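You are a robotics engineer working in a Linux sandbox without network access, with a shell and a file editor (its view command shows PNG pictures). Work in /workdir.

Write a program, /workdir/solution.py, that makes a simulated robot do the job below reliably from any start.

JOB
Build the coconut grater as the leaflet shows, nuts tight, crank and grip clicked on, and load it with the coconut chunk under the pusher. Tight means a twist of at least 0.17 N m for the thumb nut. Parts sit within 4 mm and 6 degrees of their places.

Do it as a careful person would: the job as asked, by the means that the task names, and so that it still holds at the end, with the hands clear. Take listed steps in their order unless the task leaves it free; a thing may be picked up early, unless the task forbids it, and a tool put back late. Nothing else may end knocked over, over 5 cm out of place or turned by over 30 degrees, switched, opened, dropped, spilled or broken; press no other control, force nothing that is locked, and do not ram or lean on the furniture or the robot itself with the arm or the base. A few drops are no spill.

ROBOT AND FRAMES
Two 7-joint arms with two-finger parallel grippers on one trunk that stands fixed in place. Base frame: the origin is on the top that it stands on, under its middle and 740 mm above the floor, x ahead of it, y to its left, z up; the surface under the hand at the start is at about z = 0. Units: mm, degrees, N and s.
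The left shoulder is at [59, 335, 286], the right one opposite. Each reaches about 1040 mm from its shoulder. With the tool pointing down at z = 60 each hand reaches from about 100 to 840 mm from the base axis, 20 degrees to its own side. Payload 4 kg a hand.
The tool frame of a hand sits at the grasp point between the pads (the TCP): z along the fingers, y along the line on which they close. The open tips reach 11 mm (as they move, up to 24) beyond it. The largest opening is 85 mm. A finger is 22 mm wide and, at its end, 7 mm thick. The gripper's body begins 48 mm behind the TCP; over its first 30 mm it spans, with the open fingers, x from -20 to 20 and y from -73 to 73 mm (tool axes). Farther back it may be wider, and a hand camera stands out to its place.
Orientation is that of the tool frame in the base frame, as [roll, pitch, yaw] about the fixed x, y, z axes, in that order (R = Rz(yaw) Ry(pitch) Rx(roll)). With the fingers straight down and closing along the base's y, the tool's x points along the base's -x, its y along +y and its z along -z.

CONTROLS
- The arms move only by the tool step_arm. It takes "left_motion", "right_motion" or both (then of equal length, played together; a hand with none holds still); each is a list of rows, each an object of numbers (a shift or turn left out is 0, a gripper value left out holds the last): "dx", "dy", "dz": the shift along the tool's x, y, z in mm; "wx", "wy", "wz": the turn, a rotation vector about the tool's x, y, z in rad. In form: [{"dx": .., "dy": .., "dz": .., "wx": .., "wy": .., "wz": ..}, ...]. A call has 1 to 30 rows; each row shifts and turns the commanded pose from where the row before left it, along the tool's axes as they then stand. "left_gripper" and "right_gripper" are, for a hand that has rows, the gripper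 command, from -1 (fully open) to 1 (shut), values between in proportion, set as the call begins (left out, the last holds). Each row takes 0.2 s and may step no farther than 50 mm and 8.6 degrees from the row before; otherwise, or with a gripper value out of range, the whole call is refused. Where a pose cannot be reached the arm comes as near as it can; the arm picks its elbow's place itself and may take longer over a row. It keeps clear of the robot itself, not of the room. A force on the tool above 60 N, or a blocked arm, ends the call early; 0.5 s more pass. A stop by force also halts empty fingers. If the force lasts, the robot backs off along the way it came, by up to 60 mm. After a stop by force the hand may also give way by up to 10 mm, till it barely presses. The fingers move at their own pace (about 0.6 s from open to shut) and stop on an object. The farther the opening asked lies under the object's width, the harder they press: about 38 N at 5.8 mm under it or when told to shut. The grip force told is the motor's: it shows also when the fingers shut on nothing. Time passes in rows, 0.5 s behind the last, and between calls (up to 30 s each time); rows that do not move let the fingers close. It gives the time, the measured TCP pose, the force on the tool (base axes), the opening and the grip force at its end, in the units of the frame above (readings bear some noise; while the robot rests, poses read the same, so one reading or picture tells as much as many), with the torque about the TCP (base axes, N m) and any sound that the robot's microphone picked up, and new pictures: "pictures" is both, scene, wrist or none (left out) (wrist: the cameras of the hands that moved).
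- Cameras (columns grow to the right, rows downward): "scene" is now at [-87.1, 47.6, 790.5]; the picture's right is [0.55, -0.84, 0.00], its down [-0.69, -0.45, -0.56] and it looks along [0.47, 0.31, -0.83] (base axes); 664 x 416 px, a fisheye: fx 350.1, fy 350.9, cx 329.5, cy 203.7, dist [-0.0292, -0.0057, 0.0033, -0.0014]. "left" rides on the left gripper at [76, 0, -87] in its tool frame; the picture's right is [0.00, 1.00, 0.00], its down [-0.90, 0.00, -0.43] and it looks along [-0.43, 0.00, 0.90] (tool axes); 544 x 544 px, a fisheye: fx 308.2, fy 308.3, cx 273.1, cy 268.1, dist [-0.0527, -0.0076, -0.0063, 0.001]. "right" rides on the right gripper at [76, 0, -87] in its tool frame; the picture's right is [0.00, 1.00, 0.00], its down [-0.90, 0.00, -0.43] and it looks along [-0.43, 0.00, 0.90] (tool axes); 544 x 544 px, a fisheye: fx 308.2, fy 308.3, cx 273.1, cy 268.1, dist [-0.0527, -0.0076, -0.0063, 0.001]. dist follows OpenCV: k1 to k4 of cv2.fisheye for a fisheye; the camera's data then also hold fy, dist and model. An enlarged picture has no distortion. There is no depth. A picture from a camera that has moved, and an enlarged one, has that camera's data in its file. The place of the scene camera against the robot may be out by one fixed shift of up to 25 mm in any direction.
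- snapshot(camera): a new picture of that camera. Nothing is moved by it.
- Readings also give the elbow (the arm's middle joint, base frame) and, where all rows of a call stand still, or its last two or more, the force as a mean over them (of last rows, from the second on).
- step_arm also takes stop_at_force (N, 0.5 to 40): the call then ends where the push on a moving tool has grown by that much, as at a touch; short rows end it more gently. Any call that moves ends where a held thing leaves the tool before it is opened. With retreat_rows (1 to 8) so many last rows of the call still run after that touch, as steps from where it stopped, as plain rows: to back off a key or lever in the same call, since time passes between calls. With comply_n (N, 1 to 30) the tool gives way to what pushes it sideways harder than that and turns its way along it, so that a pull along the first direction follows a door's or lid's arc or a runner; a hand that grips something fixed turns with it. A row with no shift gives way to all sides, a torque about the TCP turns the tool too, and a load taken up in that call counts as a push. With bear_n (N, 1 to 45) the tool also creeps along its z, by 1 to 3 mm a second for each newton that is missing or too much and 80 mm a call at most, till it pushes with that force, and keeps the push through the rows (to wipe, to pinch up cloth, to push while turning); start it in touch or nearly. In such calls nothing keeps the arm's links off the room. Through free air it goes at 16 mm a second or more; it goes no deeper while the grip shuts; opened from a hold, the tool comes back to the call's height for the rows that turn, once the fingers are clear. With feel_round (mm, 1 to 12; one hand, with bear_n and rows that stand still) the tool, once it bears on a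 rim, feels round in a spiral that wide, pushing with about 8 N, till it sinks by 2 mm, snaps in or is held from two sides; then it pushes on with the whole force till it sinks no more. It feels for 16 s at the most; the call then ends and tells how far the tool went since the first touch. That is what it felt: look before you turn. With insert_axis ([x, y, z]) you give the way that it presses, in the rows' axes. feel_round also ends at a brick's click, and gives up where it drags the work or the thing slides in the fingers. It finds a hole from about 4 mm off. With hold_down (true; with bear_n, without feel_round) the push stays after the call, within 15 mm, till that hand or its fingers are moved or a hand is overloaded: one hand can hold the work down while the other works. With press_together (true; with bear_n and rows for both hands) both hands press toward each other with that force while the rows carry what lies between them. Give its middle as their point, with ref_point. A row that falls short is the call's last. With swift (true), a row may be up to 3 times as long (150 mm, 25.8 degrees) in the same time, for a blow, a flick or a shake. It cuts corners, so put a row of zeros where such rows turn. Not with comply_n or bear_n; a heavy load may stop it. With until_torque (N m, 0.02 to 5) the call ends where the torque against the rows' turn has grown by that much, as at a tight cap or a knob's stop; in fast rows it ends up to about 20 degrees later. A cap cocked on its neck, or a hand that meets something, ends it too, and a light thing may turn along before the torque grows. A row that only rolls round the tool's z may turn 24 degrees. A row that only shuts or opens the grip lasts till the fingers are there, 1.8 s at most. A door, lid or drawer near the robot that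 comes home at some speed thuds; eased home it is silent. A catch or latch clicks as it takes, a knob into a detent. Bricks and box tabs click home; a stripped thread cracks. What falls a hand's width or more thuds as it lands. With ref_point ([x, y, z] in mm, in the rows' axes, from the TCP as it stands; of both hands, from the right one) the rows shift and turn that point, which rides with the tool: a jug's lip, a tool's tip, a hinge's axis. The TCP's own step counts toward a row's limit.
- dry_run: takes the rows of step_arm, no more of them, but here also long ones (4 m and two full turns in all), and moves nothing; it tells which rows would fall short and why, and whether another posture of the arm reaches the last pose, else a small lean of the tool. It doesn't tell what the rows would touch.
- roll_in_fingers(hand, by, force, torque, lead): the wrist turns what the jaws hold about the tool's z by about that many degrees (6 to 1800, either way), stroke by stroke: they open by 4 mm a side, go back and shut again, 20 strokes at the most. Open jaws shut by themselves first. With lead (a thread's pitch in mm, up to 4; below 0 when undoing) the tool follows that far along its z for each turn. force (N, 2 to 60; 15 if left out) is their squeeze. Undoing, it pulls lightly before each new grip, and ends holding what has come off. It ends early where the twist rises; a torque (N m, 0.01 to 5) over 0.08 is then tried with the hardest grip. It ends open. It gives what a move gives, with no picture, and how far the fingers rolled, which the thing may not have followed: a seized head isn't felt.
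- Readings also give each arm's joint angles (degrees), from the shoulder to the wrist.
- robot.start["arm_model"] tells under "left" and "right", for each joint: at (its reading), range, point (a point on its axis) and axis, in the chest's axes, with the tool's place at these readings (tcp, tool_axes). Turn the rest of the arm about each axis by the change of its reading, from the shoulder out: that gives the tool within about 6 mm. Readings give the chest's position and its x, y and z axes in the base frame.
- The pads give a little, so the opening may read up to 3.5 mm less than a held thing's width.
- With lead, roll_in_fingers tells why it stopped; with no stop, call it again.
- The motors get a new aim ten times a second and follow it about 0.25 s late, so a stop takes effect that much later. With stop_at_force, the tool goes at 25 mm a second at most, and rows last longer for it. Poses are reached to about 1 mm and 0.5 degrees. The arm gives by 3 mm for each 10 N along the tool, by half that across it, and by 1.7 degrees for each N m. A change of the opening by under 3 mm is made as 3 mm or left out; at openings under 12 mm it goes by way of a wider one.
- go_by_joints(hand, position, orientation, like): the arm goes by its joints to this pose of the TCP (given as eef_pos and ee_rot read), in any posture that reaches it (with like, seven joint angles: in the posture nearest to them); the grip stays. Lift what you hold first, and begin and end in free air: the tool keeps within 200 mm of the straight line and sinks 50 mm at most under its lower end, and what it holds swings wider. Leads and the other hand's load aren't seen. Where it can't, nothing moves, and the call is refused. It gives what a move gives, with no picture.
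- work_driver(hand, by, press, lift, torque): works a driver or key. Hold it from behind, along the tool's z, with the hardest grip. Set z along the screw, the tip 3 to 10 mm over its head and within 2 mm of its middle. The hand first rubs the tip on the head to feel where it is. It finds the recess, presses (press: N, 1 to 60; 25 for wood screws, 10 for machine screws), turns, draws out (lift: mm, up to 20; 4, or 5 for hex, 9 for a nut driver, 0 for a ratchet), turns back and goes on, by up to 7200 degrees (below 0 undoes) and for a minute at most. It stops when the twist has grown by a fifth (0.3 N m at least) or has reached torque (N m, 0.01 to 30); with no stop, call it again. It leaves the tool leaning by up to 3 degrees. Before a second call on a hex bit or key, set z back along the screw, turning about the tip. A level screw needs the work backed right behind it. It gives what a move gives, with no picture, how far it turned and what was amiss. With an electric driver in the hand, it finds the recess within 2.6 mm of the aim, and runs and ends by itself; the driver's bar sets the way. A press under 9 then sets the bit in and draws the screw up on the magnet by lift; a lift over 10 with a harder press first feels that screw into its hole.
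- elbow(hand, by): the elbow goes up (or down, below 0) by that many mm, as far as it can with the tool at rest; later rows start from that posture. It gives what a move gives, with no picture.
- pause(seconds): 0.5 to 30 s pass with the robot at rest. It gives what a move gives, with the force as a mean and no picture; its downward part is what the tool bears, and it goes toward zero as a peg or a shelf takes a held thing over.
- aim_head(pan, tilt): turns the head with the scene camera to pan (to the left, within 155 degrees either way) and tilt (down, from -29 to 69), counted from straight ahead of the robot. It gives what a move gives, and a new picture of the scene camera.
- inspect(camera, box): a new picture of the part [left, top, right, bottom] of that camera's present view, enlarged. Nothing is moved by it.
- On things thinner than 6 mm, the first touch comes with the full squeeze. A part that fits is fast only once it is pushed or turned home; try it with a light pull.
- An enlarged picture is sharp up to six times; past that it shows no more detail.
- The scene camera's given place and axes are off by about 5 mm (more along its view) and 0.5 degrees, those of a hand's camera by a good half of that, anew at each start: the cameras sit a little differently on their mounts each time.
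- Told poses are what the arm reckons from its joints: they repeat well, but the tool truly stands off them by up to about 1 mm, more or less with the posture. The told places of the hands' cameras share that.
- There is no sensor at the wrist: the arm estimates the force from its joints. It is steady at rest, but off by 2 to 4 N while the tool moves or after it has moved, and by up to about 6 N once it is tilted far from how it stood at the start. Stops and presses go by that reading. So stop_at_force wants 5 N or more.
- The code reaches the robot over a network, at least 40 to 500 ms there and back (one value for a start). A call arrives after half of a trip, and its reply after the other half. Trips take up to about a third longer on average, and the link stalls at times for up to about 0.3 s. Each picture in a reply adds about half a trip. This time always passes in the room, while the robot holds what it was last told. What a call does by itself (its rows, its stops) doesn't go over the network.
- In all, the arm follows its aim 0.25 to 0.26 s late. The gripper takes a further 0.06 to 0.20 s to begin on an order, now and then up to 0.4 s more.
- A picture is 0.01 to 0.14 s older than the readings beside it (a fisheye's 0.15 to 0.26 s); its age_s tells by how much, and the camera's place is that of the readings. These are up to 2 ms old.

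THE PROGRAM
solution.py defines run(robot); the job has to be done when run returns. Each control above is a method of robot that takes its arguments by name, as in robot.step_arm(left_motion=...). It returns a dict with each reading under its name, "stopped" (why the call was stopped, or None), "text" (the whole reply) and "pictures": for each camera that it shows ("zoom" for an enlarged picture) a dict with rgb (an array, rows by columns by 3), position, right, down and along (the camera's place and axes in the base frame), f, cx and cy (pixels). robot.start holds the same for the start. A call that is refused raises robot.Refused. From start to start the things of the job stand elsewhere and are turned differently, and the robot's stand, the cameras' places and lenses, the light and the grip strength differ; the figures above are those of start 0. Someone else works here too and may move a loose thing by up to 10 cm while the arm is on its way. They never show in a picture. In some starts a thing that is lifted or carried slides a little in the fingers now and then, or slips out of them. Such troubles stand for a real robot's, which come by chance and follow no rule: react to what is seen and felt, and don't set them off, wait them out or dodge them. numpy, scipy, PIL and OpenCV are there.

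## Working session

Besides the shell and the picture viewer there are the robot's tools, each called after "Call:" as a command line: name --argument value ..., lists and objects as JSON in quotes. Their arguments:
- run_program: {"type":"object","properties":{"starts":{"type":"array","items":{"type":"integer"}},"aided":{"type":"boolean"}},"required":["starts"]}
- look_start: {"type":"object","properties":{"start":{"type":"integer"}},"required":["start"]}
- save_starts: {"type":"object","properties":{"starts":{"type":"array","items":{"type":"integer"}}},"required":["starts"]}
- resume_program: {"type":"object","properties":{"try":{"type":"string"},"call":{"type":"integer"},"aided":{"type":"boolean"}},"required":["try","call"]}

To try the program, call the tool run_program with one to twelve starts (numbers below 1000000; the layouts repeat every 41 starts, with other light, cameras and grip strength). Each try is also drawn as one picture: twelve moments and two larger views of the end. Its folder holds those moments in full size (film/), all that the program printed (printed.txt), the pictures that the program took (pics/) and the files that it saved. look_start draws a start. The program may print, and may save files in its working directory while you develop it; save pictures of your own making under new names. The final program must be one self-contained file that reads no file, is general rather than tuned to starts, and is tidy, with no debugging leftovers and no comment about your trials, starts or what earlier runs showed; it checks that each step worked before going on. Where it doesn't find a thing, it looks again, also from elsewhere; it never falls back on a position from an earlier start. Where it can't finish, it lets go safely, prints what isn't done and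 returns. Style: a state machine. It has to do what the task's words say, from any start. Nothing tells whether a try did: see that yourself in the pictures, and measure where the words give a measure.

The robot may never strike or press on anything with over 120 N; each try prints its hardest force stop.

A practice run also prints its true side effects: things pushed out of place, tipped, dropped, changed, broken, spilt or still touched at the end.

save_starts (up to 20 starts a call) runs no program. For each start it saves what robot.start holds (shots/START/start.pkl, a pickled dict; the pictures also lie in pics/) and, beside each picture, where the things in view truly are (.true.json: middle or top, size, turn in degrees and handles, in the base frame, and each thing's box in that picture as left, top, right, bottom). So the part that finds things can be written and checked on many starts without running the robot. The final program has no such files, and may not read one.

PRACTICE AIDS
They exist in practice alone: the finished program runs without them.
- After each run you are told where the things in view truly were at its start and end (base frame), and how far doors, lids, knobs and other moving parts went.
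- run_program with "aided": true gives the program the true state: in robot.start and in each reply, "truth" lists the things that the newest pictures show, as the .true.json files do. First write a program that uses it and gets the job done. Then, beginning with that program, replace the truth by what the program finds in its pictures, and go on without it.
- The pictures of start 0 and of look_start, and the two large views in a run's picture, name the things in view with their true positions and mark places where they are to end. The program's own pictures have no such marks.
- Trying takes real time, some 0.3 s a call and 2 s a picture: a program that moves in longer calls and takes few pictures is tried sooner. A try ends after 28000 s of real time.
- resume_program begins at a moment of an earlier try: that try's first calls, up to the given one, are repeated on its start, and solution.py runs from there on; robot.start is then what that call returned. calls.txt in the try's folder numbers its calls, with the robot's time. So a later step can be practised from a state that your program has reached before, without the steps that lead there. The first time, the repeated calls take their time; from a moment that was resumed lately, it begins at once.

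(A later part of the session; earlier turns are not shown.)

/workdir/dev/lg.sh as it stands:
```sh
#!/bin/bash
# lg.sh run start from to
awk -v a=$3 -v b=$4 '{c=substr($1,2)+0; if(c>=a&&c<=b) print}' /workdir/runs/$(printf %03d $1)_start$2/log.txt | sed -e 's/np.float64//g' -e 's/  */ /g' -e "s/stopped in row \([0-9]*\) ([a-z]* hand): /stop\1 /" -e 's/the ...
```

Call:
run_program --starts '[2,3,5,6,8,10,11,13,14,15,16,22]' --aided true

```text
start 2: the program ran to its end; ended at 852 s after 392 calls; force stops 0; side effects: none; picture: runs/045_start2/film.png
truly, at the start (base frame, mm): green grater base middle [335.0, 115.0, 23.0], turned -92.0 degrees; white catch bowl middle [425.0, 329.0, 21.0], turned 30.0 degrees; square post middle [245.0, -22.0, 51.0], turned -34.0 degrees; lock pin middle [158.0, 7.0, 9.0], turned 147.0 degrees; drum cradle middle [105.0, 190.0, 35.0], turned 75.0 degrees; grater drum middle [460.0, -39.0, 46.0], turned -50.0 degrees; feed hood middle [235.0, 392.0, 39.0], turned 115.0 degrees; coconut chunk middle [489.0, 81.0, 12.0], turned -65.0 degrees; wooden pusher middle [375.0, -30.0, 35.0], turned 86.0 degrees; thumb nut middle [213.0, 115.0, 12.0], turned -19.0 degrees; thumb nut middle [224.0, 185.0, 12.0], turned 85.0 degrees; grater crank middle [375.0, -136.0, 11.0], turned -114.0 degrees; crank grip middle [463.0, 175.0, 11.0], turned -132.0 degrees; coconut grater leaflet middle [634.0, 130.0, 133.0], turned -90.0 degrees; rusty cone middle [400.0, -270.0, 26.0], turned -90.0 degrees; brass top nut middle [330.0, -270.0, 11.0], turned -90.0 degrees
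truly, at the end (base frame, mm): green grater base middle [335.0, 115.0, 23.0], turned -92.0 degrees; white catch bowl middle [337.0, 149.0, 37.0], turned 149.0 degrees; square post middle [334.0, 75.0, 67.0], turned -92.0 degrees; lock pin middle [323.0, 75.0, 32.0], turned -91.0 degrees; drum cradle middle [169.0, -89.0, 38.0], turned 90.0 degrees; grater drum middle [460.0, -39.0, 46.0], turned -50.0 degrees; feed hood middle [235.0, 392.0, 39.0], turned 115.0 degrees; coconut chunk middle [489.0, 81.0, 12.0], turned -65.0 degrees; wooden pusher middle [375.0, -30.0, 35.0], turned 86.0 degrees; thumb nut middle [213.0, 115.0, 12.0], turned -19.0 degrees; thumb nut middle [224.0, 185.0, 12.0], turned 85.0 degrees; grater crank middle [375.0, -136.0, 11.0], turned -114.0 degrees; crank grip middle [463.0, 175.0, 11.0], turned -132.0 degrees
[165] grasp: the drum cradle is not where it was
[187] grasp: the drum cradle is not where it was
[228] grasp: the drum cradle is not where it was
[391] Not done: drum cradle, grater drum, feed hood, thumb nut, thumb nut, crank, crank grip, coconut chunk, pusher

start 3: the program ran to its end; ended at 1372 s after 637 calls; force stops 0; side effects: none; picture: runs/045_start3/film.png
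truly, at the start (base frame, mm): green grater base middle [420.0, 145.0, 23.0], turned -90.0 degrees; white catch bowl middle [493.0, 361.0, 21.0], turned -124.0 degrees; square post middle [298.0, 88.0, 51.0], turned -118.0 degrees; lock pin middle [106.0, 143.0, 9.0], turned -3.0 degrees; drum cradle middle [311.0, 272.0, 35.0], turned -175.0 degrees; grater drum middle [534.0, 248.0, 46.0], turned 112.0 degrees; feed hood middle [189.0, 371.0, 39.0], turned 55.0 degrees; coconut chunk middle [512.0, 83.0, 12.0], turned 102.0 degrees; wooden pusher middle [107.0, 62.0, 35.0], turned 68.0 degrees; thumb nut middle [292.0, 33.0, 12.0], turned 71.0 degrees; thumb nut middle [393.0, -141.0, 12.0], turned 166.0 degrees; grater crank middle [516.0, -9.0, 11.0], turned 177.0 degrees; crank grip middle [271.0, 160.0, 11.0], turned 88.0 degrees; coconut grater leaflet middle [684.0, 180.0, 133.0], turned -90.0 degrees; rusty cone middle [450.0, -220.0, 26.0], turned -90.0 degrees; brass top nut middle [380.0, -220.0, 11.0], turned -90.0 degrees
truly, at the end (base frame, mm): green grater base middle [420.0, 145.0, 23.0], turned -90.0 degrees; white catch bowl middle [421.0, 178.0, 37.0], turned -61.0 degrees; square post middle [421.0, 105.0, 67.0], turned -90.0 degrees; lock pin middle [411.0, 104.0, 32.0], turned -90.0 degrees; drum cradle middle [421.0, 105.0, 136.0], turned -90.0 degrees; grater drum middle [421.0, 91.0, 151.0], turned -180.0 degrees; feed hood middle [420.0, 104.0, 190.0], turned -90.0 degrees; coconut chunk middle [422.0, 106.0, 187.0], turned 89.0 degrees; wooden pusher middle [419.0, 104.0, 234.0], turned -90.0 degrees; thumb nut middle [477.0, 106.0, 171.0], turned 115.0 degrees; thumb nut middle [365.0, 105.0, 171.0], turned -175.0 degrees;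 grater crank middle [421.0, 43.0, 118.0], turned 64.0 degrees; crank grip middle [421.0, 27.0, 82.0], turned 0.0 degrees
[84] grasp: the catch bowl is not between the fingers
[636] The grater is built and loaded.

start 5: the program ran to its end; ended at 1878 s after 930 calls; force stops 0; side effects: none; picture: runs/045_start5/film.png
truly, at the start (base frame, mm): green grater base middle [420.0, 195.0, 23.0], turned -90.0 degrees; white catch bowl middle [487.0, 361.0, 21.0], turned 21.0 degrees; square post middle [405.0, 502.0, 51.0], turned -56.0 degrees; lock pin middle [301.0, 124.0, 9.0], turned -173.0 degrees; drum cradle middle [190.0, 253.0, 35.0], turned -67.0 degrees; grater drum middle [516.0, -3.0, 46.0], turned 48.0 degrees; feed hood middle [291.0, 453.0, 39.0], turned 58.0 degrees; coconut chunk middle [202.0, -18.0, 12.0], turned 89.0 degrees; wooden pusher middle [307.0, -49.0, 35.0], turned -53.0 degrees; thumb nut middle [140.0, 14.0, 12.0], turned 165.0 degrees; thumb nut middle [394.0, 36.0, 12.0], turned -42.0 degrees; grater crank middle [279.0, 26.0, 11.0], turned -156.0 degrees; crank grip middle [524.0, 218.0, 11.0], turned -145.0 degrees; brass top nut middle [380.0, -170.0, 11.0], turned -90.0 degrees; rusty cone middle [450.0, -170.0, 26.0], turned -90.0 degrees; scrap tin middle [260.0, -205.0, 11.0], turned -90.0 degrees
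truly, at the end (base frame, mm): green grater base middle [420.0, 195.0, 23.0], turned -90.0 degrees; white catch bowl middle [421.0, 228.0, 37.0], turned 17.0 degrees; square post middle [420.0, 155.0, 67.0], turned -90.0 degrees; lock pin middle [411.0, 155.0, 32.0], turned -90.0 degrees; drum cradle middle [420.0, 155.0, 136.0], turned -90.0 degrees; grater drum middle [420.0, 142.0, 151.0], turned -180.0 degrees; feed hood middle [420.0, 155.0, 190.0], turned -90.0 degrees; wooden pusher middle [302.0, -52.0, 35.0], turned -38.0 degrees; thumb nut middle [364.0, 155.0, 171.0], turned 150.0 degrees; thumb nut middle [476.0, 156.0, 171.0], turned 78.0 degrees; grater crank middle [421.0, 93.0, 118.0], turned 8.0 degrees; crank grip middle [421.0, 78.0, 83.0], turned -179.0 degrees
[156] insert: the lock pin stopped 45 mm short of its seat
[495] lift: the right arm did not get through
[512] lift: the right arm did not get through
[604] carry: the right arm was stopped on its way
[681] click: the crank grip does not click on
[703] insert: the crank grip stopped 16 mm short of its seat
[782] verify: the coconut chunk is not on its seat
[929] Not done: coconut chunk, pusher

start 6: the program ran to its end; ended at 1862 s after 926 calls; force stops 0; side effects: none; picture: runs/045_start6/film.png
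truly, at the start (base frame, mm): green grater base middle [482.0, 176.0, 23.0], turned -87.0 degrees; white catch bowl middle [434.0, 438.0, 21.0], turned -84.0 degrees; square post middle [322.0, 195.0, 51.0], turned 164.0 degrees; lock pin middle [240.0, 60.0, 9.0], turned 45.0 degrees; drum cradle middle [413.0, 336.0, 35.0], turned -86.0 degrees; grater drum middle [533.0, -13.0, 46.0], turned -34.0 degrees; feed hood middle [192.0, 428.0, 39.0], turned 64.0 degrees; coconut chunk middle [381.0, 31.0, 12.0], turned -48.0 degrees; wooden pusher middle [315.0, 85.0, 35.0], turned 164.0 degrees; thumb nut middle [179.0, 188.0, 12.0], turned 164.0 degrees; thumb nut middle [237.0, -80.0, 12.0], turned 52.0 degrees; grater crank middle [456.0, -69.0, 11.0], turned -99.0 degrees; crank grip middle [379.0, -104.0, 11.0], turned -162.0 degrees; rusty cone middle [450.0, -220.0, 26.0], turned -90.0 degrees; brass top nut middle [380.0, -220.0, 11.0], turned -90.0 degrees; scrap tin middle [260.0, -255.0, 11.0], turned -90.0 degrees
truly, at the end (base frame, mm): green grater base middle [483.0, 179.0, 23.0], turned -87.0 degrees; white catch bowl middle [483.0, 212.0, 37.0], turned -24.0 degrees; square post middle [486.0, 139.0, 67.0], turned 93.0 degrees; lock pin middle [476.0, 138.0, 32.0], turned -93.0 degrees; drum cradle middle [487.0, 139.0, 136.0], turned -87.0 degrees; grater drum middle [487.0, 127.0, 151.0], turned -176.0 degrees; feed hood middle [486.0, 139.0, 190.0], turned -87.0 degrees; coconut chunk middle [489.0, 141.0, 188.0], turned 2.0 degrees; wooden pusher middle [484.0, 139.0, 234.0], turned -177.0 degrees; thumb nut middle [431.0, 136.0, 171.0], turned 63.0 degrees; thumb nut middle [542.0, 143.0, 171.0], turned 149.0 degrees; grater crank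 middle [492.0, 79.0, 117.0], turned 14.0 degrees; crank grip middle [495.0, 64.0, 82.0], turned 4.0 degrees
[140] grasp: the catch bowl is not where it was
[211] carry: the right arm was stopped on its way
[627] insert: the crank grip stopped 19 mm short of its seat
[649] insert: the crank grip stopped 18 mm short of its seat
[671] insert: the crank grip stopped 18 mm short of its seat
[693] insert: the crank grip stopped 20 mm short of its seat
[720] carry: the right arm was stopped on its way
[773] click: the crank grip does not click on
[817] click: the crank grip does not click on
[925] The grater is built and loaded.

start 8: the program ran to its end; ended at 741 s after 379 calls; force stops 0; side effects: grater hood is still touched; picture: runs/045_start8/film.png
truly, at the start (base frame, mm): green grater base middle [420.0, 145.0, 23.0], turned -90.0 degrees; white catch bowl middle [469.0, 405.0, 21.0], turned -120.0 degrees; square post middle [462.0, -20.0, 51.0], turned -162.0 degrees; lock pin middle [533.0, 126.0, 9.0], turned 145.0 degrees; drum cradle middle [107.0, 108.0, 35.0], turned -31.0 degrees; grater drum middle [258.0, 169.0, 46.0], turned 100.0 degrees; feed hood middle [264.0, 398.0, 39.0], turned -48.0 degrees; coconut chunk middle [248.0, -90.0, 12.0], turned -131.0 degrees; wooden pusher middle [342.0, -12.0, 35.0], turned -44.0 degrees; thumb nut middle [129.0, -20.0, 12.0], turned -110.0 degrees; thumb nut middle [304.0, 260.0, 12.0], turned -108.0 degrees; grater crank middle [448.0, -96.0, 11.0], turned -21.0 degrees; crank grip middle [181.0, -87.0, 11.0], turned 120.0 degrees; rusty cone middle [450.0, -220.0, 26.0], turned -90.0 degrees; brass top nut middle [380.0, -220.0, 11.0], turned -90.0 degrees; coconut grater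 leaflet middle [677.0, 160.0, 133.0], turned -90.0 degrees
truly, at the end (base frame, mm): green grater base middle [420.0, 145.0, 23.0], turned -90.0 degrees; white catch bowl middle [421.0, 178.0, 37.0], turned -123.0 degrees; square post middle [420.0, 105.0, 67.0], turned -90.0 degrees; lock pin middle [412.0, 105.0, 32.0], turned -90.0 degrees; drum cradle middle [420.0, 105.0, 136.0], turned -90.0 degrees; grater drum middle [420.0, 95.0, 151.0], turned 180.0 degrees; feed hood middle [420.0, 106.0, 213.0], turned 89.0 degrees; coconut chunk middle [248.0, -90.0, 12.0], turned -131.0 degrees; wooden pusher middle [342.0, -12.0, 35.0], turned -44.0 degrees; thumb nut middle [129.0, -20.0, 12.0], turned -110.0 degrees; thumb nut middle [304.0, 260.0, 12.0], turned -108.0 degrees; grater crank middle [448.0, -96.0, 11.0], turned -21.0 degrees; crank grip middle [181.0, -87.0, 11.0], turned 120.0 degrees; coconut grater leaflet middle [677.0, 160.0, 133.0], turned -90.0 degrees; rusty cone middle [450.0, -220.0, 26.0], turned -90.0 degrees; brass top nut middle [380.0, -220.0, 11.0], turned -90.0 degrees
[98] grasp: the catch bowl is not where it was
[170] insert: the lock pin stopped 10 mm short of its seat
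[183] insert: the lock pin stopped 51 mm short of its seat
[196] insert: the lock pin stopped 50 mm short of its seat
[209] insert: the lock pin stopped 50 mm short of its seat
[323] insert: the feed hood stopped 24 mm short of its seat
[331] insert: the feed hood stopped 24 mm short of its seat
[340] insert: the feed hood stopped 24 mm short of its seat
[348] insert: the feed hood stopped 24 mm short of its seat
[378] insert: the feed hood stopped 24 mm short of its seat
[378] DEV LIMIT
[378] Not done: feed hood, thumb nut, thumb nut, crank, crank grip, coconut chunk, pusher

start 10: the program ran to its end; ended at 1820 s after 813 calls; force stops 0; side effects: grater hood is still touched; picture: runs/045_start10/film.png
truly, at the start (base frame, mm): green grater base middle [426.0, 280.0, 23.0], turned -79.0 degrees; white catch bowl middle [485.0, 497.0, 21.0], turned -174.0 degrees; square post middle [465.0, 94.0, 51.0], turned -87.0 degrees; lock pin middle [405.0, 53.0, 9.0], turned -11.0 degrees; drum cradle middle [380.0, 497.0, 35.0], turned -12.0 degrees; grater drum middle [137.0, 175.0, 46.0], turned -163.0 degrees; feed hood middle [185.0, 485.0, 39.0], turned 124.0 degrees; coconut chunk middle [367.0, 142.0, 12.0], turned -164.0 degrees; wooden pusher middle [239.0, 57.0, 35.0], turned 124.0 degrees; thumb nut middle [278.0, 130.0, 12.0], turned -86.0 degrees; thumb nut middle [473.0, 38.0, 12.0], turned -58.0 degrees; grater crank middle [240.0, 241.0, 11.0], turned -45.0 degrees; crank grip middle [323.0, 65.0, 11.0], turned -130.0 degrees; brass top nut middle [380.0, -120.0, 11.0], turned -90.0 degrees; rusty cone middle [450.0, -120.0, 26.0], turned -90.0 degrees; scrap tin middle [260.0, -155.0, 11.0], turned -90.0 degrees
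truly, at the end (base frame, mm): green grater base middle [426.0, 296.0, 23.0], turned -77.0 degrees; white catch bowl middle [418.0, 328.0, 37.0], turned -98.0 degrees; square post middle [436.0, 258.0, 67.0], turned -77.0 degrees; lock pin middle [426.0, 255.0, 32.0], turned -77.0 degrees; drum cradle middle [436.0, 258.0, 136.0], turned -78.0 degrees; grater drum middle [438.0, 248.0, 151.0], turned -168.0 degrees; feed hood middle [435.0, 258.0, 190.0], turned -78.0 degrees; coconut chunk middle [367.0, 142.0, 12.0], turned -164.0 degrees; wooden pusher middle [239.0, 57.0, 35.0], turned 124.0 degrees; thumb nut middle [381.0, 246.0, 171.0], turned 44.0 degrees; thumb nut middle [491.0, 270.0, 171.0], turned -7.0 degrees; grater crank middle [447.0, 201.0, 117.0], turned -173.0 degrees; crank grip middle [516.0, 101.0, 11.0], turned -122.0 degrees; coconut grater leaflet middle [684.0, 280.0, 133.0], turned -90.0 degrees; rusty cone middle [450.0, -120.0, 26.0], turned -90.0 degrees; brass top nut middle [380.0, -120.0, 11.0], turned -90.0 degrees
[127] lift: the right arm did not get through
[156] insert: the lock pin stopped 49 mm short of its seat
[540] carry: there is no way to carry the crank
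[558] insert: the crank stopped 13 mm short of its seat
[628] insert: the crank grip stopped 18 mm short of its seat
[669] click: the crank grip does not click on
[713] click: the crank grip does not click on
[757] insert: the crank grip stopped 9 mm short of its seat
[781] insert: the crank grip stopped 7 mm short of its seat
[800] align: the right arm did not get through
[800] DEV LIMIT
[800] Not done: crank grip, coconut chunk, pusher

start 11: the program ran to its end; ended at 1997 s after 1037 calls; force stops 0; side effects: none; picture: runs/045_start11/film.png
truly, at the start (base frame, mm): green grater base middle [370.0, 295.0, 23.0], turned -90.0 degrees; white catch bowl middle [428.0, 513.0, 21.0], turned 169.0 degrees; square post middle [228.0, 320.0, 51.0], turned -179.0 degrees; lock pin middle [481.0, 369.0, 9.0], turned 151.0 degrees; drum cradle middle [216.0, 407.0, 35.0], turned -82.0 degrees; grater drum middle [134.0, 57.0, 46.0], turned 88.0 degrees; feed hood middle [253.0, 537.0, 39.0], turned 97.0 degrees; coconut chunk middle [161.0, 235.0, 12.0], turned 76.0 degrees; wooden pusher middle [242.0, 90.0, 35.0], turned 59.0 degrees; thumb nut middle [483.0, 297.0, 12.0], turned 128.0 degrees; thumb nut middle [214.0, 24.0, 12.0], turned 3.0 degrees; grater crank middle [442.0, 92.0, 11.0], turned 176.0 degrees; crank grip middle [492.0, 160.0, 11.0], turned 149.0 degrees; rusty cone middle [400.0, -70.0, 26.0], turned -90.0 degrees; brass top nut middle [330.0, -70.0, 11.0], turned -90.0 degrees; pimento mill middle [350.0, -180.0, 81.0], turned -90.0 degrees
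truly, at the end (base frame, mm): green grater base middle [370.0, 295.0, 23.0], turned -90.0 degrees; white catch bowl middle [370.0, 328.0, 37.0], turned -70.0 degrees; square post middle [370.0, 255.0, 67.0], turned -90.0 degrees; lock pin middle [361.0, 255.0, 32.0], turned -89.0 degrees; drum cradle middle [371.0, 255.0, 136.0], turned -90.0 degrees; grater drum middle [371.0, 241.0, 151.0], turned -178.0 degrees; feed hood middle [370.0, 255.0, 190.0], turned -91.0 degrees; wooden pusher middle [242.0, 90.0, 35.0], turned 59.0 degrees; thumb nut middle [315.0, 255.0, 171.0], turned -2.0 degrees; thumb nut middle [427.0, 254.0, 171.0], turned -77.0 degrees; grater crank middle [369.0, 193.0, 117.0], turned 162.0 degrees; crank grip middle [368.0, 178.0, 82.0], turned -1.0 degrees
[384] carry: the left arm was stopped on its way
[676] verify: the coconut chunk is not on its seat
[867] grasp: the coconut chunk is not where it was
[899] grasp: the coconut chunk is not where it was
[1036] Not done: coconut chunk, pusher

start 13: the program ran to its end; ended at 1955 s after 875 calls; force stops 0; side effects: none; picture: runs/045_start13/film.png
truly, at the start (base frame, mm): green grater base middle [446.0, 331.0, 23.0], turned -91.0 degrees; white catch bowl middle [415.0, 515.0, 21.0], turned -169.0 degrees; square post middle [526.0, 466.0, 51.0], turned 96.0 degrees; lock pin middle [361.0, 27.0, 9.0], turned -163.0 degrees; drum cradle middle [125.0, 470.0, 35.0], turned 28.0 degrees; grater drum middle [502.0, 116.0, 46.0], turned -81.0 degrees; feed hood middle [188.0, 277.0, 39.0], turned 137.0 degrees; coconut chunk middle [420.0, 177.0, 12.0], turned 54.0 degrees; wooden pusher middle [219.0, 93.0, 35.0], turned 175.0 degrees; thumb nut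 middle [145.0, 104.0, 12.0], turned -134.0 degrees; thumb nut middle [477.0, 195.0, 12.0], turned -132.0 degrees; grater crank middle [467.0, 10.0, 11.0], turned 69.0 degrees; crank grip middle [546.0, 232.0, 11.0], turned -78.0 degrees; coconut grater leaflet middle [684.0, 330.0, 133.0], turned -90.0 degrees; rusty cone middle [450.0, -70.0, 26.0], turned -90.0 degrees; brass top nut middle [380.0, -70.0, 11.0], turned -90.0 degrees
truly, at the end (base frame, mm): green grater base middle [447.0, 332.0, 23.0], turned -91.0 degrees; white catch bowl middle [449.0, 366.0, 37.0], turned -172.0 degrees; square post middle [446.0, 291.0, 67.0], turned 89.0 degrees; lock pin middle [436.0, 291.0, 32.0], turned -90.0 degrees; drum cradle middle [447.0, 292.0, 136.0], turned -91.0 degrees; grater drum middle [447.0, 278.0, 151.0], turned -179.0 degrees; feed hood middle [446.0, 291.0, 190.0], turned -91.0 degrees; wooden pusher middle [219.0, 93.0, 35.0], turned 175.0 degrees; thumb nut middle [503.0, 291.0, 171.0], turned -38.0 degrees; thumb nut middle [391.0, 293.0, 171.0], turned 0.0 degrees; grater crank middle [447.0, 230.0, 117.0], turned 64.0 degrees; crank grip middle [447.0, 215.0, 82.0], turned -178.0 degrees
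[260] lift: the left arm did not get through
[740] verify: the coconut chunk is not on its seat
[874] Not done: coconut chunk, pusher

start 14: the program ran to its end; ended at 1574 s after 793 calls; force stops 0; side effects: none; picture: runs/045_start14/film.png
truly, at the start (base frame, mm): green grater base middle [451.0, 205.0, 23.0], turned -15.0 degrees; white catch bowl middle [429.0, 404.0, 21.0], turned -21.0 degrees; square post middle [525.0, 85.0, 51.0], turned -96.0 degrees; lock pin middle [180.0, 46.0, 9.0], turned 23.0 degrees; drum cradle middle [169.0, 196.0, 35.0], turned -104.0 degrees; grater drum middle [451.0, 62.0, 46.0], turned 173.0 degrees; feed hood middle [183.0, 346.0, 39.0], turned -11.0 degrees; coconut chunk middle [319.0, 455.0, 12.0], turned 173.0 degrees; wooden pusher middle [340.0, -1.0, 35.0], turned 19.0 degrees; thumb nut middle [312.0, 213.0, 12.0], turned -152.0 degrees; thumb nut middle [399.0, -19.0, 12.0], turned -156.0 degrees; grater crank middle [304.0, -122.0, 11.0], turned -161.0 degrees; crank grip middle [477.0, -140.0, 11.0], turned 173.0 degrees; rusty cone middle [450.0, -220.0, 26.0], turned -90.0 degrees; brass top nut middle [380.0, -220.0, 11.0], turned -90.0 degrees; coconut grater leaflet middle [684.0, 180.0, 133.0], turned -90.0 degrees
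truly, at the end (base frame, mm): green grater base middle [437.0, 194.0, 23.0], turned -35.0 degrees; white catch bowl middle [411.0, 213.0, 37.0], turned 63.0 degrees; square post middle [470.0, 171.0, 67.0], turned -35.0 degrees; lock pin middle [464.0, 163.0, 32.0], turned -34.0 degrees; drum cradle middle [470.0, 172.0, 136.0], turned -35.0 degrees; grater drum middle [480.0, 164.0, 151.0], turned -125.0 degrees; feed hood middle [470.0, 171.0, 190.0], turned -35.0 degrees; wooden pusher middle [472.0, 172.0, 234.0], turned 145.0 degrees; thumb nut middle [502.0, 218.0, 171.0], turned -31.0 degrees; thumb nut middle [438.0, 126.0, 171.0], turned -145.0 degrees; grater crank middle [520.0, 137.0, 117.0], turned 87.0 degrees; crank grip middle [533.0, 129.0, 82.0], turned -124.0 degrees
[178] lift: the left arm did not get through
[205] insert: the lock pin stopped 54 mm short of its seat
[218] insert: the lock pin stopped 6 mm short of its seat
[231] insert: the lock pin stopped 55 mm short of its seat
[241] insert: the lock pin stopped 55 mm short of its seat
[273] insert: the lock pin stopped 48 mm short of its seat
[791] The grater is built and loaded.

start 15: the program ran to its end; ended at 1920 s after 976 calls; force stops 0; side effects: none; picture: runs/045_start15/film.png
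truly, at the start (base frame, mm): green grater base middle [405.0, 133.0, 23.0], turned -86.0 degrees; white catch bowl middle [462.0, 335.0, 21.0], turned -58.0 degrees; square post middle [288.0, 136.0, 51.0], turned -49.0 degrees; lock pin middle [177.0, 186.0, 9.0], turned 132.0 degrees; drum cradle middle [314.0, 320.0, 35.0], turned -93.0 degrees; grater drum middle [434.0, -35.0, 46.0], turned 68.0 degrees; feed hood middle [197.0, 429.0, 39.0], turned 118.0 degrees; coconut chunk middle [244.0, 216.0, 12.0], turned -85.0 degrees; wooden pusher middle [249.0, -51.0, 35.0], turned 8.0 degrees; thumb nut middle [124.0, -48.0, 12.0], turned -126.0 degrees; thumb nut middle [420.0, -145.0, 12.0], turned -175.0 degrees; grater crank middle [107.0, 188.0, 11.0], turned -94.0 degrees; crank grip middle [301.0, 8.0, 11.0], turned -89.0 degrees; rusty cone middle [450.0, -220.0, 26.0], turned -90.0 degrees; brass top nut middle [380.0, -220.0, 11.0], turned -90.0 degrees; scrap tin middle [260.0, -255.0, 11.0], turned -90.0 degrees
truly, at the end (base frame, mm): green grater base middle [406.0, 135.0, 23.0], turned -86.0 degrees; white catch bowl middle [403.0, 168.0, 37.0], turned 67.0 degrees; square post middle [409.0, 95.0, 67.0], turned -85.0 degrees; lock pin middle [399.0, 94.0, 32.0], turned -85.0 degrees; drum cradle middle [409.0, 96.0, 136.0], turned -85.0 degrees; grater drum middle [410.0, 82.0, 151.0], turned -175.0 degrees; feed hood middle [409.0, 96.0, 190.0], turned -86.0 degrees; coconut chunk middle [410.0, 96.0, 187.0], turned -87.0 degrees; wooden pusher middle [410.0, 96.0, 234.0], turned 4.0 degrees; thumb nut middle [354.0, 91.0, 171.0], turned -105.0 degrees; thumb nut middle [465.0, 100.0, 171.0], turned -59.0 degrees; grater crank middle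 [415.0, 34.0, 118.0], turned 5.0 degrees; crank grip middle [418.0, 18.0, 83.0], turned -175.0 degrees
[88] grasp: the catch bowl is not where it was
[165] insert: the lock pin stopped 48 mm short of its seat
[671] insert: the crank grip stopped 19 mm short of its seat
[695] insert: the crank grip stopped 19 mm short of its seat
[719] insert: the crank grip stopped 19 mm short of its seat
[742] insert: the crank grip stopped 20 mm short of its seat
[789] insert: the crank grip stopped 18 mm short of its seat
[834] click: the crank grip does not click on
[860] insert: the crank grip stopped 18 mm short of its seat
[975] The grater is built and loaded.

start 16: the program ran to its end; ended at 730 s after 338 calls; force stops 0; side effects: none; picture: runs/045_start16/film.png
truly, at the start (base frame, mm): green grater base middle [410.0, 235.0, 23.0], turned -90.0 degrees; white catch bowl middle [430.0, 493.0, 21.0], turned -9.0 degrees; square post middle [522.0, 207.0, 51.0], turned 174.0 degrees; lock pin middle [297.0, 33.0, 9.0], turned 4.0 degrees; drum cradle middle [253.0, 389.0, 35.0], turned 74.0 degrees; grater drum middle [442.0, 64.0, 46.0], turned 173.0 degrees; feed hood middle [212.0, 487.0, 39.0], turned 93.0 degrees; coconut chunk middle [291.0, 303.0, 12.0], turned 100.0 degrees; wooden pusher middle [252.0, 195.0, 35.0], turned 46.0 degrees; thumb nut middle [224.0, 57.0, 12.0], turned 128.0 degrees; thumb nut middle [244.0, 106.0, 12.0], turned 115.0 degrees; grater crank middle [463.0, -20.0, 11.0], turned 12.0 degrees; crank grip middle [235.0, 291.0, 11.0], turned 174.0 degrees; brass top nut middle [380.0, -120.0, 11.0], turned -90.0 degrees; rusty cone middle [450.0, -120.0, 26.0], turned -90.0 degrees; scrap tin middle [260.0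, -155.0, 11.0], turned -90.0 degrees
truly, at the end (base frame, mm): green grater base middle [410.0, 235.0, 23.0], turned -90.0 degrees; white catch bowl middle [421.0, 465.0, 21.0], turned -15.0 degrees; square post middle [522.0, 207.0, 51.0], turned 174.0 degrees; lock pin middle [297.0, 33.0, 9.0], turned 4.0 degrees; drum cradle middle [253.0, 389.0, 35.0], turned 74.0 degrees; grater drum middle [442.0, 64.0, 46.0], turned 173.0 degrees; feed hood middle [212.0, 487.0, 39.0], turned 93.0 degrees; coconut chunk middle [291.0, 303.0, 12.0], turned 100.0 degrees; wooden pusher middle [252.0, 195.0, 35.0], turned 46.0 degrees; thumb nut middle [224.0, 57.0, 12.0], turned 128.0 degrees; thumb nut middle [244.0, 106.0, 12.0], turned 115.0 degrees; grater crank middle [463.0, -20.0, 11.0], turned 12.0 degrees; crank grip middle [235.0, 291.0, 11.0], turned 174.0 degrees
[151] lift: the left arm did not get through
[166] grasp: the catch bowl is not where it was
[337] Not done: catch bowl, post, lock pin, drum cradle, grater drum, feed hood, thumb nut, thumb nut, crank, crank grip, coconut chunk, pusher

start 22: the program ran to its end; ended at 1407 s after 651 calls; force stops 0; side effects: none; picture: runs/045_start22/film.png
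truly, at the start (base frame, mm): green grater base middle [438.0, 191.0, 23.0], turned -105.0 degrees; white catch bowl middle [453.0, 472.0, 21.0], turned 97.0 degrees; square post middle [471.0, 383.0, 51.0], turned 94.0 degrees; lock pin middle [75.0, 101.0, 9.0], turned 34.0 degrees; drum cradle middle [240.0, 286.0, 35.0], turned -88.0 degrees; grater drum middle [354.0, 0.0, 46.0], turned -135.0 degrees; feed hood middle [284.0, 428.0, 39.0], turned 94.0 degrees; coconut chunk middle [524.0, 385.0, 12.0], turned -177.0 degrees; wooden pusher middle [416.0, -78.0, 35.0], turned 90.0 degrees; thumb nut middle [323.0, 169.0, 12.0], turned 108.0 degrees; thumb nut middle [428.0, -8.0, 12.0], turned 4.0 degrees; grater crank middle [252.0, 178.0, 11.0], turned 93.0 degrees; crank grip middle [176.0, 175.0, 11.0], turned 32.0 degrees; rusty cone middle [450.0, -170.0, 26.0], turned -90.0 degrees; brass top nut middle [380.0, -170.0, 11.0], turned -90.0 degrees; scrap tin middle [260.0, -205.0, 11.0], turned -90.0 degrees
truly, at the end (base frame, mm): green grater base middle [438.0, 191.0, 23.0], turned -105.0 degrees; white catch bowl middle [446.0, 222.0, 37.0], turned 110.0 degrees; square post middle [428.0, 152.0, 67.0], turned 75.0 degrees; lock pin middle [418.0, 155.0, 32.0], turned -107.0 degrees; drum cradle middle [428.0, 152.0, 136.0], turned -106.0 degrees; grater drum middle [425.0, 143.0, 151.0], turned 164.0 degrees; feed hood middle [427.0, 153.0, 190.0], turned -106.0 degrees; coconut chunk middle [524.0, 385.0, 12.0], turned -177.0 degrees; wooden pusher middle [207.0, 0.0, 35.0], turned 90.0 degrees; thumb nut middle [374.0, 167.0, 171.0], turned -165.0 degrees; thumb nut middle [482.0, 137.0, 171.0], turned 89.0 degrees; grater crank middle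 [410.0, 97.0, 118.0], turned 163.0 degrees; crank grip middle [565.0, 89.0, 11.0], turned -15.0 degrees
[227] grasp: the grater drum is not where it was
[623] carry: the right arm was stopped on its way
[650] Not done: crank grip, coconut chunk, pusher
```

```bash
cd /workdir; for s in 2 3 5 6 8 10 11 13 14 15 16 22; do echo == $s; tail -2 runs/045_start$s/log.txt | cut -c1-420; done; echo; grep -h -B4 "did not get through\|was stopped on its way" runs/045_start*/log.txt | grep -v "locate\|lag" | sed -e 's/np.float64//g' -e 's/  */ /g' | cut -c1-260
```

```text
== 2
[391 852s] end; cpu 267 s
[392 852s] audit bowl[-1,1,0] y-119 t0 post[0,0,1] y0 t0 pin[0,-5,1] y1 t3 cradle ? drum ? hood ? nut ? nut ? crank ? grip ? chunk ? pusher ?
== 3
[636 1372s] end; cpu 220 s
[637 1372s] audit bowl[0,1,0] y29 t0 post[0,1,0] y0 t0 pin[1,-3,1] y0 t3 cradle[0,1,0] y0 t0 drum[2,1,1] y-90 t90 hood[1,0,1] y0 t0 nut[0,1,1] y-85 t0 nut[-1,1,1] y-155 t0 crank[2,1,1] y154 t90 grip[2,1,2] y90 t90 chunk[-1,2,0] y179 t1 pusher[1,-1,1] y0 t1
== 5
[929 1878s] end; cpu 323 s
[930 1878s] audit bowl[0,1,0] y107 t0 post[0,0,0] y0 t0 pin[0,-3,1] y0 t3 cradle[0,0,0] y0 t0 drum[1,0,1] y-90 t90 hood[0,0,1] y0 t0 nut[0,0,1] y-120 t0 nut[-1,0,1] y168 t0 crank[2,1,1] y98 t90 grip[1,1,3] y-89 t90 chunk ? pusher ?
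== 6
[925 1862s] end; cpu 245 s
[926 1862s] audit bowl[0,2,0] y63 t0 post[0,1,1] y-180 t0 pin[1,-3,1] y-6 t72 cradle[0,2,0] y0 t0 drum[0,1,1] y-89 t90 hood[0,1,1] y0 t0 nut[0,2,1] y150 t0 nut[-1,1,1] y-124 t0 crank[0,4,0] y101 t90 grip[0,6,2] y91 t90 chunk[-2,4,1] y89 t2 pusher[0,-1,1] y-90 t2
== 8
[378 740s] end; cpu 210 s
[379 740s] audit bowl[0,1,0] y-33 t0 post[0,0,0] y0 t0 pin[0,-2,1] y0 t3 cradle[0,0,0] y0 t0 drum[-2,0,1] y-90 t90 hood ? nut ? nut ? crank ? grip ? chunk ? pusher ?
== 10
[800 1820s] end; cpu 204 s
[801 1820s] audit bowl[0,-1,0] y-21 t0 post[-1,1,0] y0 t0 pin[0,-3,1] y0 t3 cradle[-1,1,0] y-1 t0 drum[-3,1,1] y-91 t90 hood[-1,0,1] y-1 t0 nut[-1,1,1] y121 t0 nut[0,1,1] y70 t0 crank[-3,-1,0] y-96 t90 grip ? chunk ? pusher ?
== 11
[1036 1997s] end; cpu 409 s
[1037 1997s] audit bowl[0,0,0] y20 t0 post[0,0,0] y0 t0 pin[0,-3,1] y1 t3 cradle[0,1,0] y0 t0 drum[2,1,1] y-88 t91 hood[0,0,1] y-1 t0 nut[0,1,1] y88 t0 nut[1,1,1] y13 t0 crank[2,-1,0] y-108 t91 grip[1,-2,2] y89 t91 chunk ? pusher ?
== 13
[874 1954s] end; cpu 313 s
[875 1954s] audit bowl[-1,1,0] y-81 t0 post[1,0,0] y-180 t0 pin[1,-4,1] y1 t3 cradle[0,1,0] y0 t0 drum[2,1,1] y-88 t91 hood[1,0,1] y0 t0 nut[0,1,1] y91 t0 nut[0,-111,1] y91 t0 crank[2,2,0] y155 t91 grip[1,2,2] y-87 t91 chunk ? pusher ?
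== 14
[791 1574s] end; cpu 272 s
[792 1574s] audit bowl[1,1,0] y98 t0 post[0,0,0] y0 t0 pin[0,-4,1] y1 t3 cradle[0,1,0] y0 t0 drum[0,0,1] y-90 t90 hood[0,0,1] y0 t0 nut[0,1,1] y-110 t0 nut[-1,1,1] y4 t0 crank[0,1,0] y122 t90 grip[0,2,2] y-89 t90 chunk[1,3,0] y-180 t3 pusher[1,2,1] y-180 t3
== 15
[975 1920s] end; cpu 271 s
[976 1920s] audit bowl[0,-1,0] y153 t0 post[0,0,1] y1 t0 pin[0,-4,1] y1 t3 cradle[-1,0,0] y1 t0 drum[1,0,1] y-89 t90 hood[-1,0,1] y0 t0 nut[0,1,1] y-19 t0 nut[-1,0,1] y27 t0 crank[1,2,1] y91 t90 grip[2,4,3] y-89 t90 chunk[-1,1,0] y-1 t2 pusher[-1,1,1] y90 t2
== 16
[337 729s] end; cpu 247 s
[338 729s] audit bowl ? post ? pin ? cradle ? drum ? hood ? nut ? nut ? crank ? grip ? chunk ? pusher ?
== 22
[650 1407s] end; cpu 232 s
[651 1407s] audit bowl[1,0,0] y-145 t0 post[0,0,0] y-180 t0 pin[0,-4,1] y-2 t3 cradle[0,0,0] y-1 t0 drum[-3,0,1] y-91 t90 hood[0,-1,1] y-1 t0 nut[0,0,1] y-60 t0 nut[1,0,1] y-166 t0 crank[-2,-3,1] y-92 t90 grip ? chunk ? pusher ?

[125 369s] step right 9 {'t_force': 10} [398.0, 22.1, 26.3] F [-1.2, -0.7, 1.0] w 31.6 0.0 
[126 371s] step right 3 {'gripper': 1.0} [397.7, 22.3, 26.6] F [-1.5, -0.3, 1.3] w 18.0 39.6 
[126 371s] LIFT lock pin 
[127 373s] step right 8 {} [398.2, 22.4, 63.7] F [-1.8, -0.4, 0.7] w 0.0 32.1 ['stopped in row 8 (right hand): the held thing left the tool; the commanded pose is now the']
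[127 373s] !! lift: the right arm did not get through
--
[796 1813s] step left 9 {'t_force': 10} [434.6, 259.9, 219.1] F [-0.4, -0.1, 4.9] w 61.6 0.1 
[798 1817s] ALIGN crank grip right 0.4 [-0.19, 0.46, -0.87]
[800 1820s] step right 5 {} [465.3, 154.5, 173.7] F [-1.3, -0.8, -0.2] w 0.0 31.5 ['heard: thud', 'stopped in row 5 (right hand): the held thing left the tool; the commanded pose is now the']
[800 1820s] !! align: the right arm did not get through
--
[380 807s] LIFT thumb nut 
[382 812s] CARRY thumb nut 
[384 815s] go left dq 34 off 7.2 [ 35. 10. -17. 98. 4. 73. -94.] [298.2, 53.6, 299.6] ['heard: thud', 'stopped (left hand): the held thing left the tool; the commanded pose is now the measured ']
[384 815s] !! carry: the left arm was stopped on its way
--
[257 631s] step left 9 {'t_force': 10} [476.0, 195.4, 33.1] F [-0.9, -0.1, -0.6] w 38.3 0.1 
[258 633s] step left 3 {'gripper': 1.0} [476.0, 195.5, 34.3] F [-1.2, 0.7, -0.5] w 24.8 30.2 
[258 633s] LIFT thumb nut 
[260 638s] step left 9 {} [475.9, 195.5, 186.3] F [0.9, 0.8, -1.3] w 0.0 22.1 ['heard: thud', 'stopped in row 6 (left hand): the held thing left the tool; the commanded pose is now the ']
[260 638s] !! lift: the left arm did not get through
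--
[175 455s] step left 10 {'t_force': 10} [193.1, 17.2, 26.9] F [1.8, -1.3, 0.0] w 31.6 0.0 
[176 457s] step left 3 {'gripper': 1.0} [193.3, 17.2, 26.9] F [2.0, -1.4, 0.0] w 18.0 37.0 
[176 457s] LIFT lock pin 
[178 461s] step left 9 {} [193.7, 17.8, 206.5] F [1.6, -0.7, -1.3] w 0.0 29.9 ['stopped in row 8 (left hand): the held thing left the tool; the commanded pose is now the ']
[178 461s] !! lift: the left arm did not get through
--
[148 436s] step left 9 {'t_force': 10} [457.7, 447.1, 50.2] F [1.7, 0.2, 2.3] w 21.9 0.1 
[149 438s] step left 3 {'gripper': 1.0} [457.9, 447.1, 50.4] F [1.8, 0.4, 2.8] w 3.6 25.3 
[149 438s] LIFT catch bowl 
[151 441s] step left 8 {} [458.4, 447.0, 167.9] F [2.6, 0.3, 0.1] w 0.0 23.6 ['stopped in row 4 (left hand): the held thing left the tool; the commanded pose is now the ']
[151 441s] !! lift: the left arm did not get through
--
[618 1344s] LIFT crank grip 
[620 1349s] CARRY crank grip 
[623 1356s] go right dq 30 off 26.0 [ 32. 20. -24. 82. 7. 80. 28.] [343.5, 3.7, 316.5] ['heard: thud, thud', 'stopped (right hand): the held thing left the tool; the commanded pose is now the measured']
[623 1356s] !! carry: the right arm was stopped on its way
--
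[492 1041s] step right 9 {'t_force': 10} [306.6, 47.7, 27.3] F [-1.8, 1.6, 0.7] w 37.6 0.0 
[493 1043s] step right 3 {'gripper': 1.0} [306.6, 47.6, 27.3] F [-1.9, 1.4, 0.5] w 23.9 36.8 
[493 1043s] LIFT crank 
[495 1047s] step right 9 {} [305.8, 47.2, 185.1] F [-1.5, 0.4, -1.1] w 0.0 29.5 ['stopped in row 6 (right hand): the held thing left the tool; the commanded pose is now the']
[495 1047s] !! lift: the right arm did not get through
--
[510 1071s] step right 9 {'t_force': 10} [383.7, -12.3, 26.8] F [-0.9, 0.2, 0.6] w 38.0 0.1 
[511 1073s] step right 3 {'gripper': 1.0} [383.9, -12.5, 27.0] F [0.5, 0.5, 1.6] w 23.9 36.9 
[511 1073s] LIFT crank 
[512 1074s] step right 8 {} [384.3, -12.1, 59.6] F [-0.4, 0.4, 0.2] w 0.0 29.5 ['stopped in row 6 (right hand): the held thing left the tool; the commanded pose is now the']
[512 1074s] !! lift: the right arm did not get through
--
[602 1252s] CARRY crank grip 
[604 1255s] go right dq 18 off 26.7 [ 58. 39. -2. 69. -15. 96. -43.] [218.0, 90.0, 245.8] ['heard: thud', 'stopped (right hand): the held thing left the tool; the commanded pose is now the measured']
[604 1255s] !! carry: the right arm was stopped on its way
--
[207 485s] LIFT lock pin 
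[209 489s] CARRY lock pin 
[211 493s] go right dq 50 off 20.5 [ 55. 32. 2. 98. -1. 60. -14.] [302.1, 4.0, 137.6] ['heard: thud', 'stopped (right hand): the held thing left the tool; the commanded pose is now the measured']
[211 493s] !! carry: the right arm was stopped on its way
--
[718 1493s] CARRY crank grip 
[720 1496s] go right dq 26 off 25.9 [ 11. 46. -20. 83. -22. 80. -62.] [370.3, -14.4, 180.8] ['heard: thud', 'stopped (right hand): the held thing left the tool; the commanded pose is now the measured']
[720 1496s] !! carry: the right arm was stopped on its way
```

```bash
cd /workdir
dev/lg.sh 45 5 765 800 170 | grep -v "lag" | head -70; echo; dev/lg.sh 45 11 665 680 170 | grep -v "lag" | head -50
```

```text
[765 1559s] locate group 0.69 d[-0.1 -0. 0.1] r[-0.2 0.2 -0.6] #222
[765 1559s] locate group 0.74 d[ 0.2 -0.4 0.1] r[-0.3 -0.7 1.4] #223
[765 1559s] locate hood 0.81 d[-0.1 0.1 0.2] r[ 0.2 0.1 -0.4] err[-1.6 -0.2 -1.6] y-90.0 t0 #224
[765 1559s] locate hood 0.81 d[-0. 0. 0.1] r[ 0. 0. -0.1] err[-1.6 -0.2 -1.5] y-90.0 t0 #225
[765 1559s] INSERT coconut chunk 
[767 1564s] step left 9 {'t_force': 8} [418.9, 155.3, 254.0] F [1.0, 1.6, 1.3] w 23.9 13.8 
[767 1564s] RELEASE coconut chunk 
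[771 1571s] VERIFY coconut chunk 
[772 1571s] locate group 0.70 d[-0.1 0.2 0. ] r[-0.2 -0.1 -0.5] #226
[772 1571s] locate group 0.68 d[ 0. -0.2 0.1] r[-0.2 -0.6 1.3] #227
[772 1571s] locate group 0.76 d[-0. 0. 0.] r[ 0.2 -0. -0.2] #228
[772 1571s] locate chunk 0.98 d[-1.6 3.6 0.7] r[-2.2 -0.7 0.8] err[-2.1 -1.2 -0.7] y91.0 t7 #229
[774 1573s] locate group 0.65 d[-0.1 0. 0. ] r[-0.2 0.2 -0.6] #230
[774 1573s] locate group 0.75 d[-0.5 -0.2 0.1] r[-0.1 -0.1 1.3] #231
[774 1573s] locate group 0.82 d[-0.2 0. 0.1] r[ 0.1 0. -0.4] #232
[774 1573s] locate chunk 1.00 d[-2.7 3.8 -0.2] r[-2. -1.7 0.7] err[-2.6 -1. -1.6] y91.0 t7 #233
[776 1578s] go right dq 20 off 5.2 [ 6. 5. -5. 74. -21. 85. -12.] [454.0, -139.1, 486.3] []
[778 1580s] locate group 0.52 d[0.3 0.3 0. ] r[-0.8 0.8 0.1] #234
[778 1580s] locate group 0.60 d[0.6 0.4 0. ] r[ 0.1 -0.8 0.7] #235
[778 1580s] locate group 0.68 d[-0.1 -0. 0.3] r[ 0.1 -0.3 -0.7] #236
[778 1580s] locate chunk 0.00 d[0. 0. 0.] r[ 0. -0. 0.] err[ 2.7 -3.1 -1.2] y91.0 t7 #237
[780 1587s] go right dq 38 off 5.2 [ 26. 6. -15. 93. 7. 70. 60.] [395.3, -85.8, 357.2] []
[781 1590s] go right dq 38 off 5.1 [ 46. 6. -25. 102. 37. 44. 98.] [347.5, 91.9, 366.3] []
[782 1590s] locate group 0.38 d[0.3 0.2 0.1] r[-0.5 0.9 -0.2] #238
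[782 1590s] locate group 0.56 d[ 0.1 -0.4 0.1] r[-0. 0.3 0.7] #239
[782 1590s] locate group 0.65 d[-0.1 0.1 0.1] r[ 0.1 -0. -0.6] #240
[782 1590s] locate chunk 0.00 d[0. 0. 0.] r[-0. -0. 0.] err[ 3.9 -3.6 -1.3] y91.0 t7 #241
[782 1590s] !! verify: the coconut chunk is not on its seat
[782 1590s] RECOVER coconut chunk 
[783 1592s] CHOOSE 
[783 1592s] SEARCH 
[787 1597s] blob [566. 69.] 62 chunk 0.34 err[ 160.6 -94.4 -175.2] y91.0 t7 #242
[792 1608s] blob [577. 53.] 13 chunk 0.46 err[ 162.2 -97.6 -175.1] y91.0 t7 #243

[666 1314s] VERIFY coconut chunk 
[667 1314s] locate group 0.62 d[ 0.1 -0.3 0. ] r[ 0.9 0.1 -0.5] #200
[667 1314s] locate group 0.65 d[ 0.5 -0.1 0. ] r[-0.5 -0.1 -0.3] #201
[667 1314s] locate group 0.82 d[0.6 0.2 0.2] r[ 0.1 0.8 -0.3] #202
[667 1314s] locate chunk 0.94 d[ 2.5 -2.7 0.2] r[1.4 2.1 0.3] err[ 1.9 0.4 -1.9] y89.0 t11 #203
[669 1316s] locate group 0.63 d[-0.1 -0.3 -0. ] r[ 0.8 -0. -0.1] #204
[669 1316s] locate group 0.63 d[ 0. 0.1 -0. ] r[-0.3 0.2 -0.2] #205
[669 1316s] locate group 0.75 d[0.3 0.2 0.1] r[-0.1 -0.4 -0.4] #206
[669 1316s] locate chunk 1.00 d[ 3.7 -2.6 -0.1] r[ 1.4 2.4 -0.3] err[ 1.8 1. -2.4] y89.0 t11 #207
[672 1326s] locate group 0.53 d[-0.2 -0.4 -0.1] r[ 0.9 -0.2 -0.5] #208
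[672 1326s] locate group 0.61 d[ 0.2 -0.3 -0.1] r[0. 0.2 0.2] #209
[672 1326s] locate group 0.68 d[-0.3 0.2 0.4] r[-1. -0.1 0.2] #210
[672 1326s] locate chunk 0.00 d[0. 0. 0.] r[-0. -0. 0.] err[-3.2 3.1 -2.2] y89.0 t11 #211
[676 1341s] locate group 0.51 d[-0.1 -0.2 -0. ] r[ 0.7 -0. -0.6] #212
[676 1341s] locate group 0.56 d[ 0. 0.1 -0. ] r[ 0.5 -0. 0.1] #213
[676 1341s] locate group 0.71 d[0. 0.3 0.2] r[-0.9 -0.1 -0.3] #214
[676 1341s] locate chunk 1.00 d[ 3. -2.8 0.2] r[ 0.5 2. -2.7] err[ 0.5 0.7 -2. ] y89.0 t11 #215
[676 1341s] !! verify: the coconut chunk is not on its seat
[676 1341s] RECOVER coconut chunk 
[677 1343s] CHOOSE 
[677 1343s] SEARCH 
```

```bash
cd /workdir && dev/lg.sh 45 13 722 741 170 | grep -v "lag" | head -60; cat dev/sheet.py
```

```text
[722 1627s] step left 9 {'t_force': 8} [446.3, 285.1, 255.3] F [-0.2, -0.6, -0.5] w 23.9 11.6 
[722 1627s] RELEASE coconut chunk 
[726 1634s] VERIFY coconut chunk 
[727 1634s] locate group 0.60 d[0.2 0.4 0.1] r[-1. 0.4 -0.5] #199
[727 1634s] locate group 0.67 d[ 0. -0.1 0. ] r[ 0.6 -0.5 0.3] #200
[727 1634s] locate group 0.70 d[ 0. -0. 0.] r[-0.3 0.1 -0.5] #201
[727 1634s] locate chunk 0.99 d[3.5 2.9 0.6] r[-1.1 3.2 -3.3] err[-1. 0. -1.9] y89.0 t11 #202
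[729 1638s] locate group 0.66 d[0.1 0.1 0.1] r[-0.7 0.6 -0.5] #203
[729 1638s] locate group 0.75 d[-0.1 -0.4 0.1] r[ 0.4 -0.4 0.3] #204
[729 1638s] locate group 0.83 d[0.2 0. 0.2] r[-0.3 -0.3 -0.5] #205
[729 1638s] locate chunk 0.99 d[ 4. 2.8 -0.6] r[-1.7 2.4 0. ] err[-0.3 -1.3 -3. ] y89.0 t11 #206
[736 1656s] locate group 0.47 d[-0. 0.3 0.1] r[-1.1 0.5 0.1] #207
[736 1656s] locate group 0.61 d[0. 0.3 0.1] r[ 0.1 -0.4 -0.2] #208
[736 1656s] locate group 0.74 d[0.1 0. 0.3] r[ 0.4 -0.3 -0.1] #209
[736 1656s] locate chunk 0.00 d[0. 0. 0.] r[ 0. -0. 0.] err[-5. -1.9 -2.1] y89.0 t11 #210
[740 1667s] locate group 0.30 d[0.2 0.3 0. ] r[-0.5 0.5 -0.1] #211
[740 1667s] locate group 0.41 d[ 0.5 -0. 0.1] r[-0.6 1.2 0.9] #212
[740 1667s] locate group 0.59 d[0.4 0.7 0.1] r[ 0.6 0.3 -0.8] #213
[740 1667s] locate chunk 0.00 d[0. 0. 0.] r[ 0. -0. 0.] err[-1.5 -0.8 -2.3] y89.0 t11 #214
[740 1667s] !! verify: the coconut chunk is not on its seat
[740 1667s] RECOVER coconut chunk 
[741 1669s] CHOOSE 
[741 1669s] SEARCH 
import sys,glob,cv2,numpy as np
fs=[f for a in sys.argv[3:] for f in sorted(glob.glob(a))]
cols,size=int(sys.argv[1]),int(sys.argv[2]); ims=[]
for f in fs:
    i=cv2.imread(f); s=size/max(i.shape[:2]); i=cv2.resize(i,None,fx=s,fy=s,interpolation=cv2.INTER_AREA)
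    c=np.zeros((size,size,3),np.uint8); c[:i.shape[0],:i.shape[1]]=i[:size,:size]
    cv2.putText(c,f.split('/')[-1][:-4],(3,14),0,0.45,(255,0,255),1); ims.append(c)
while len(ims)%cols: ims.append(ims[0]*0)
cv2.imwrite('/workdir/pics/a.jpg',np.vstack([np.hstack(ims[i:i+cols]) for i in range(0,len(ims),cols)]),[1,88]); print(len(fs))
```

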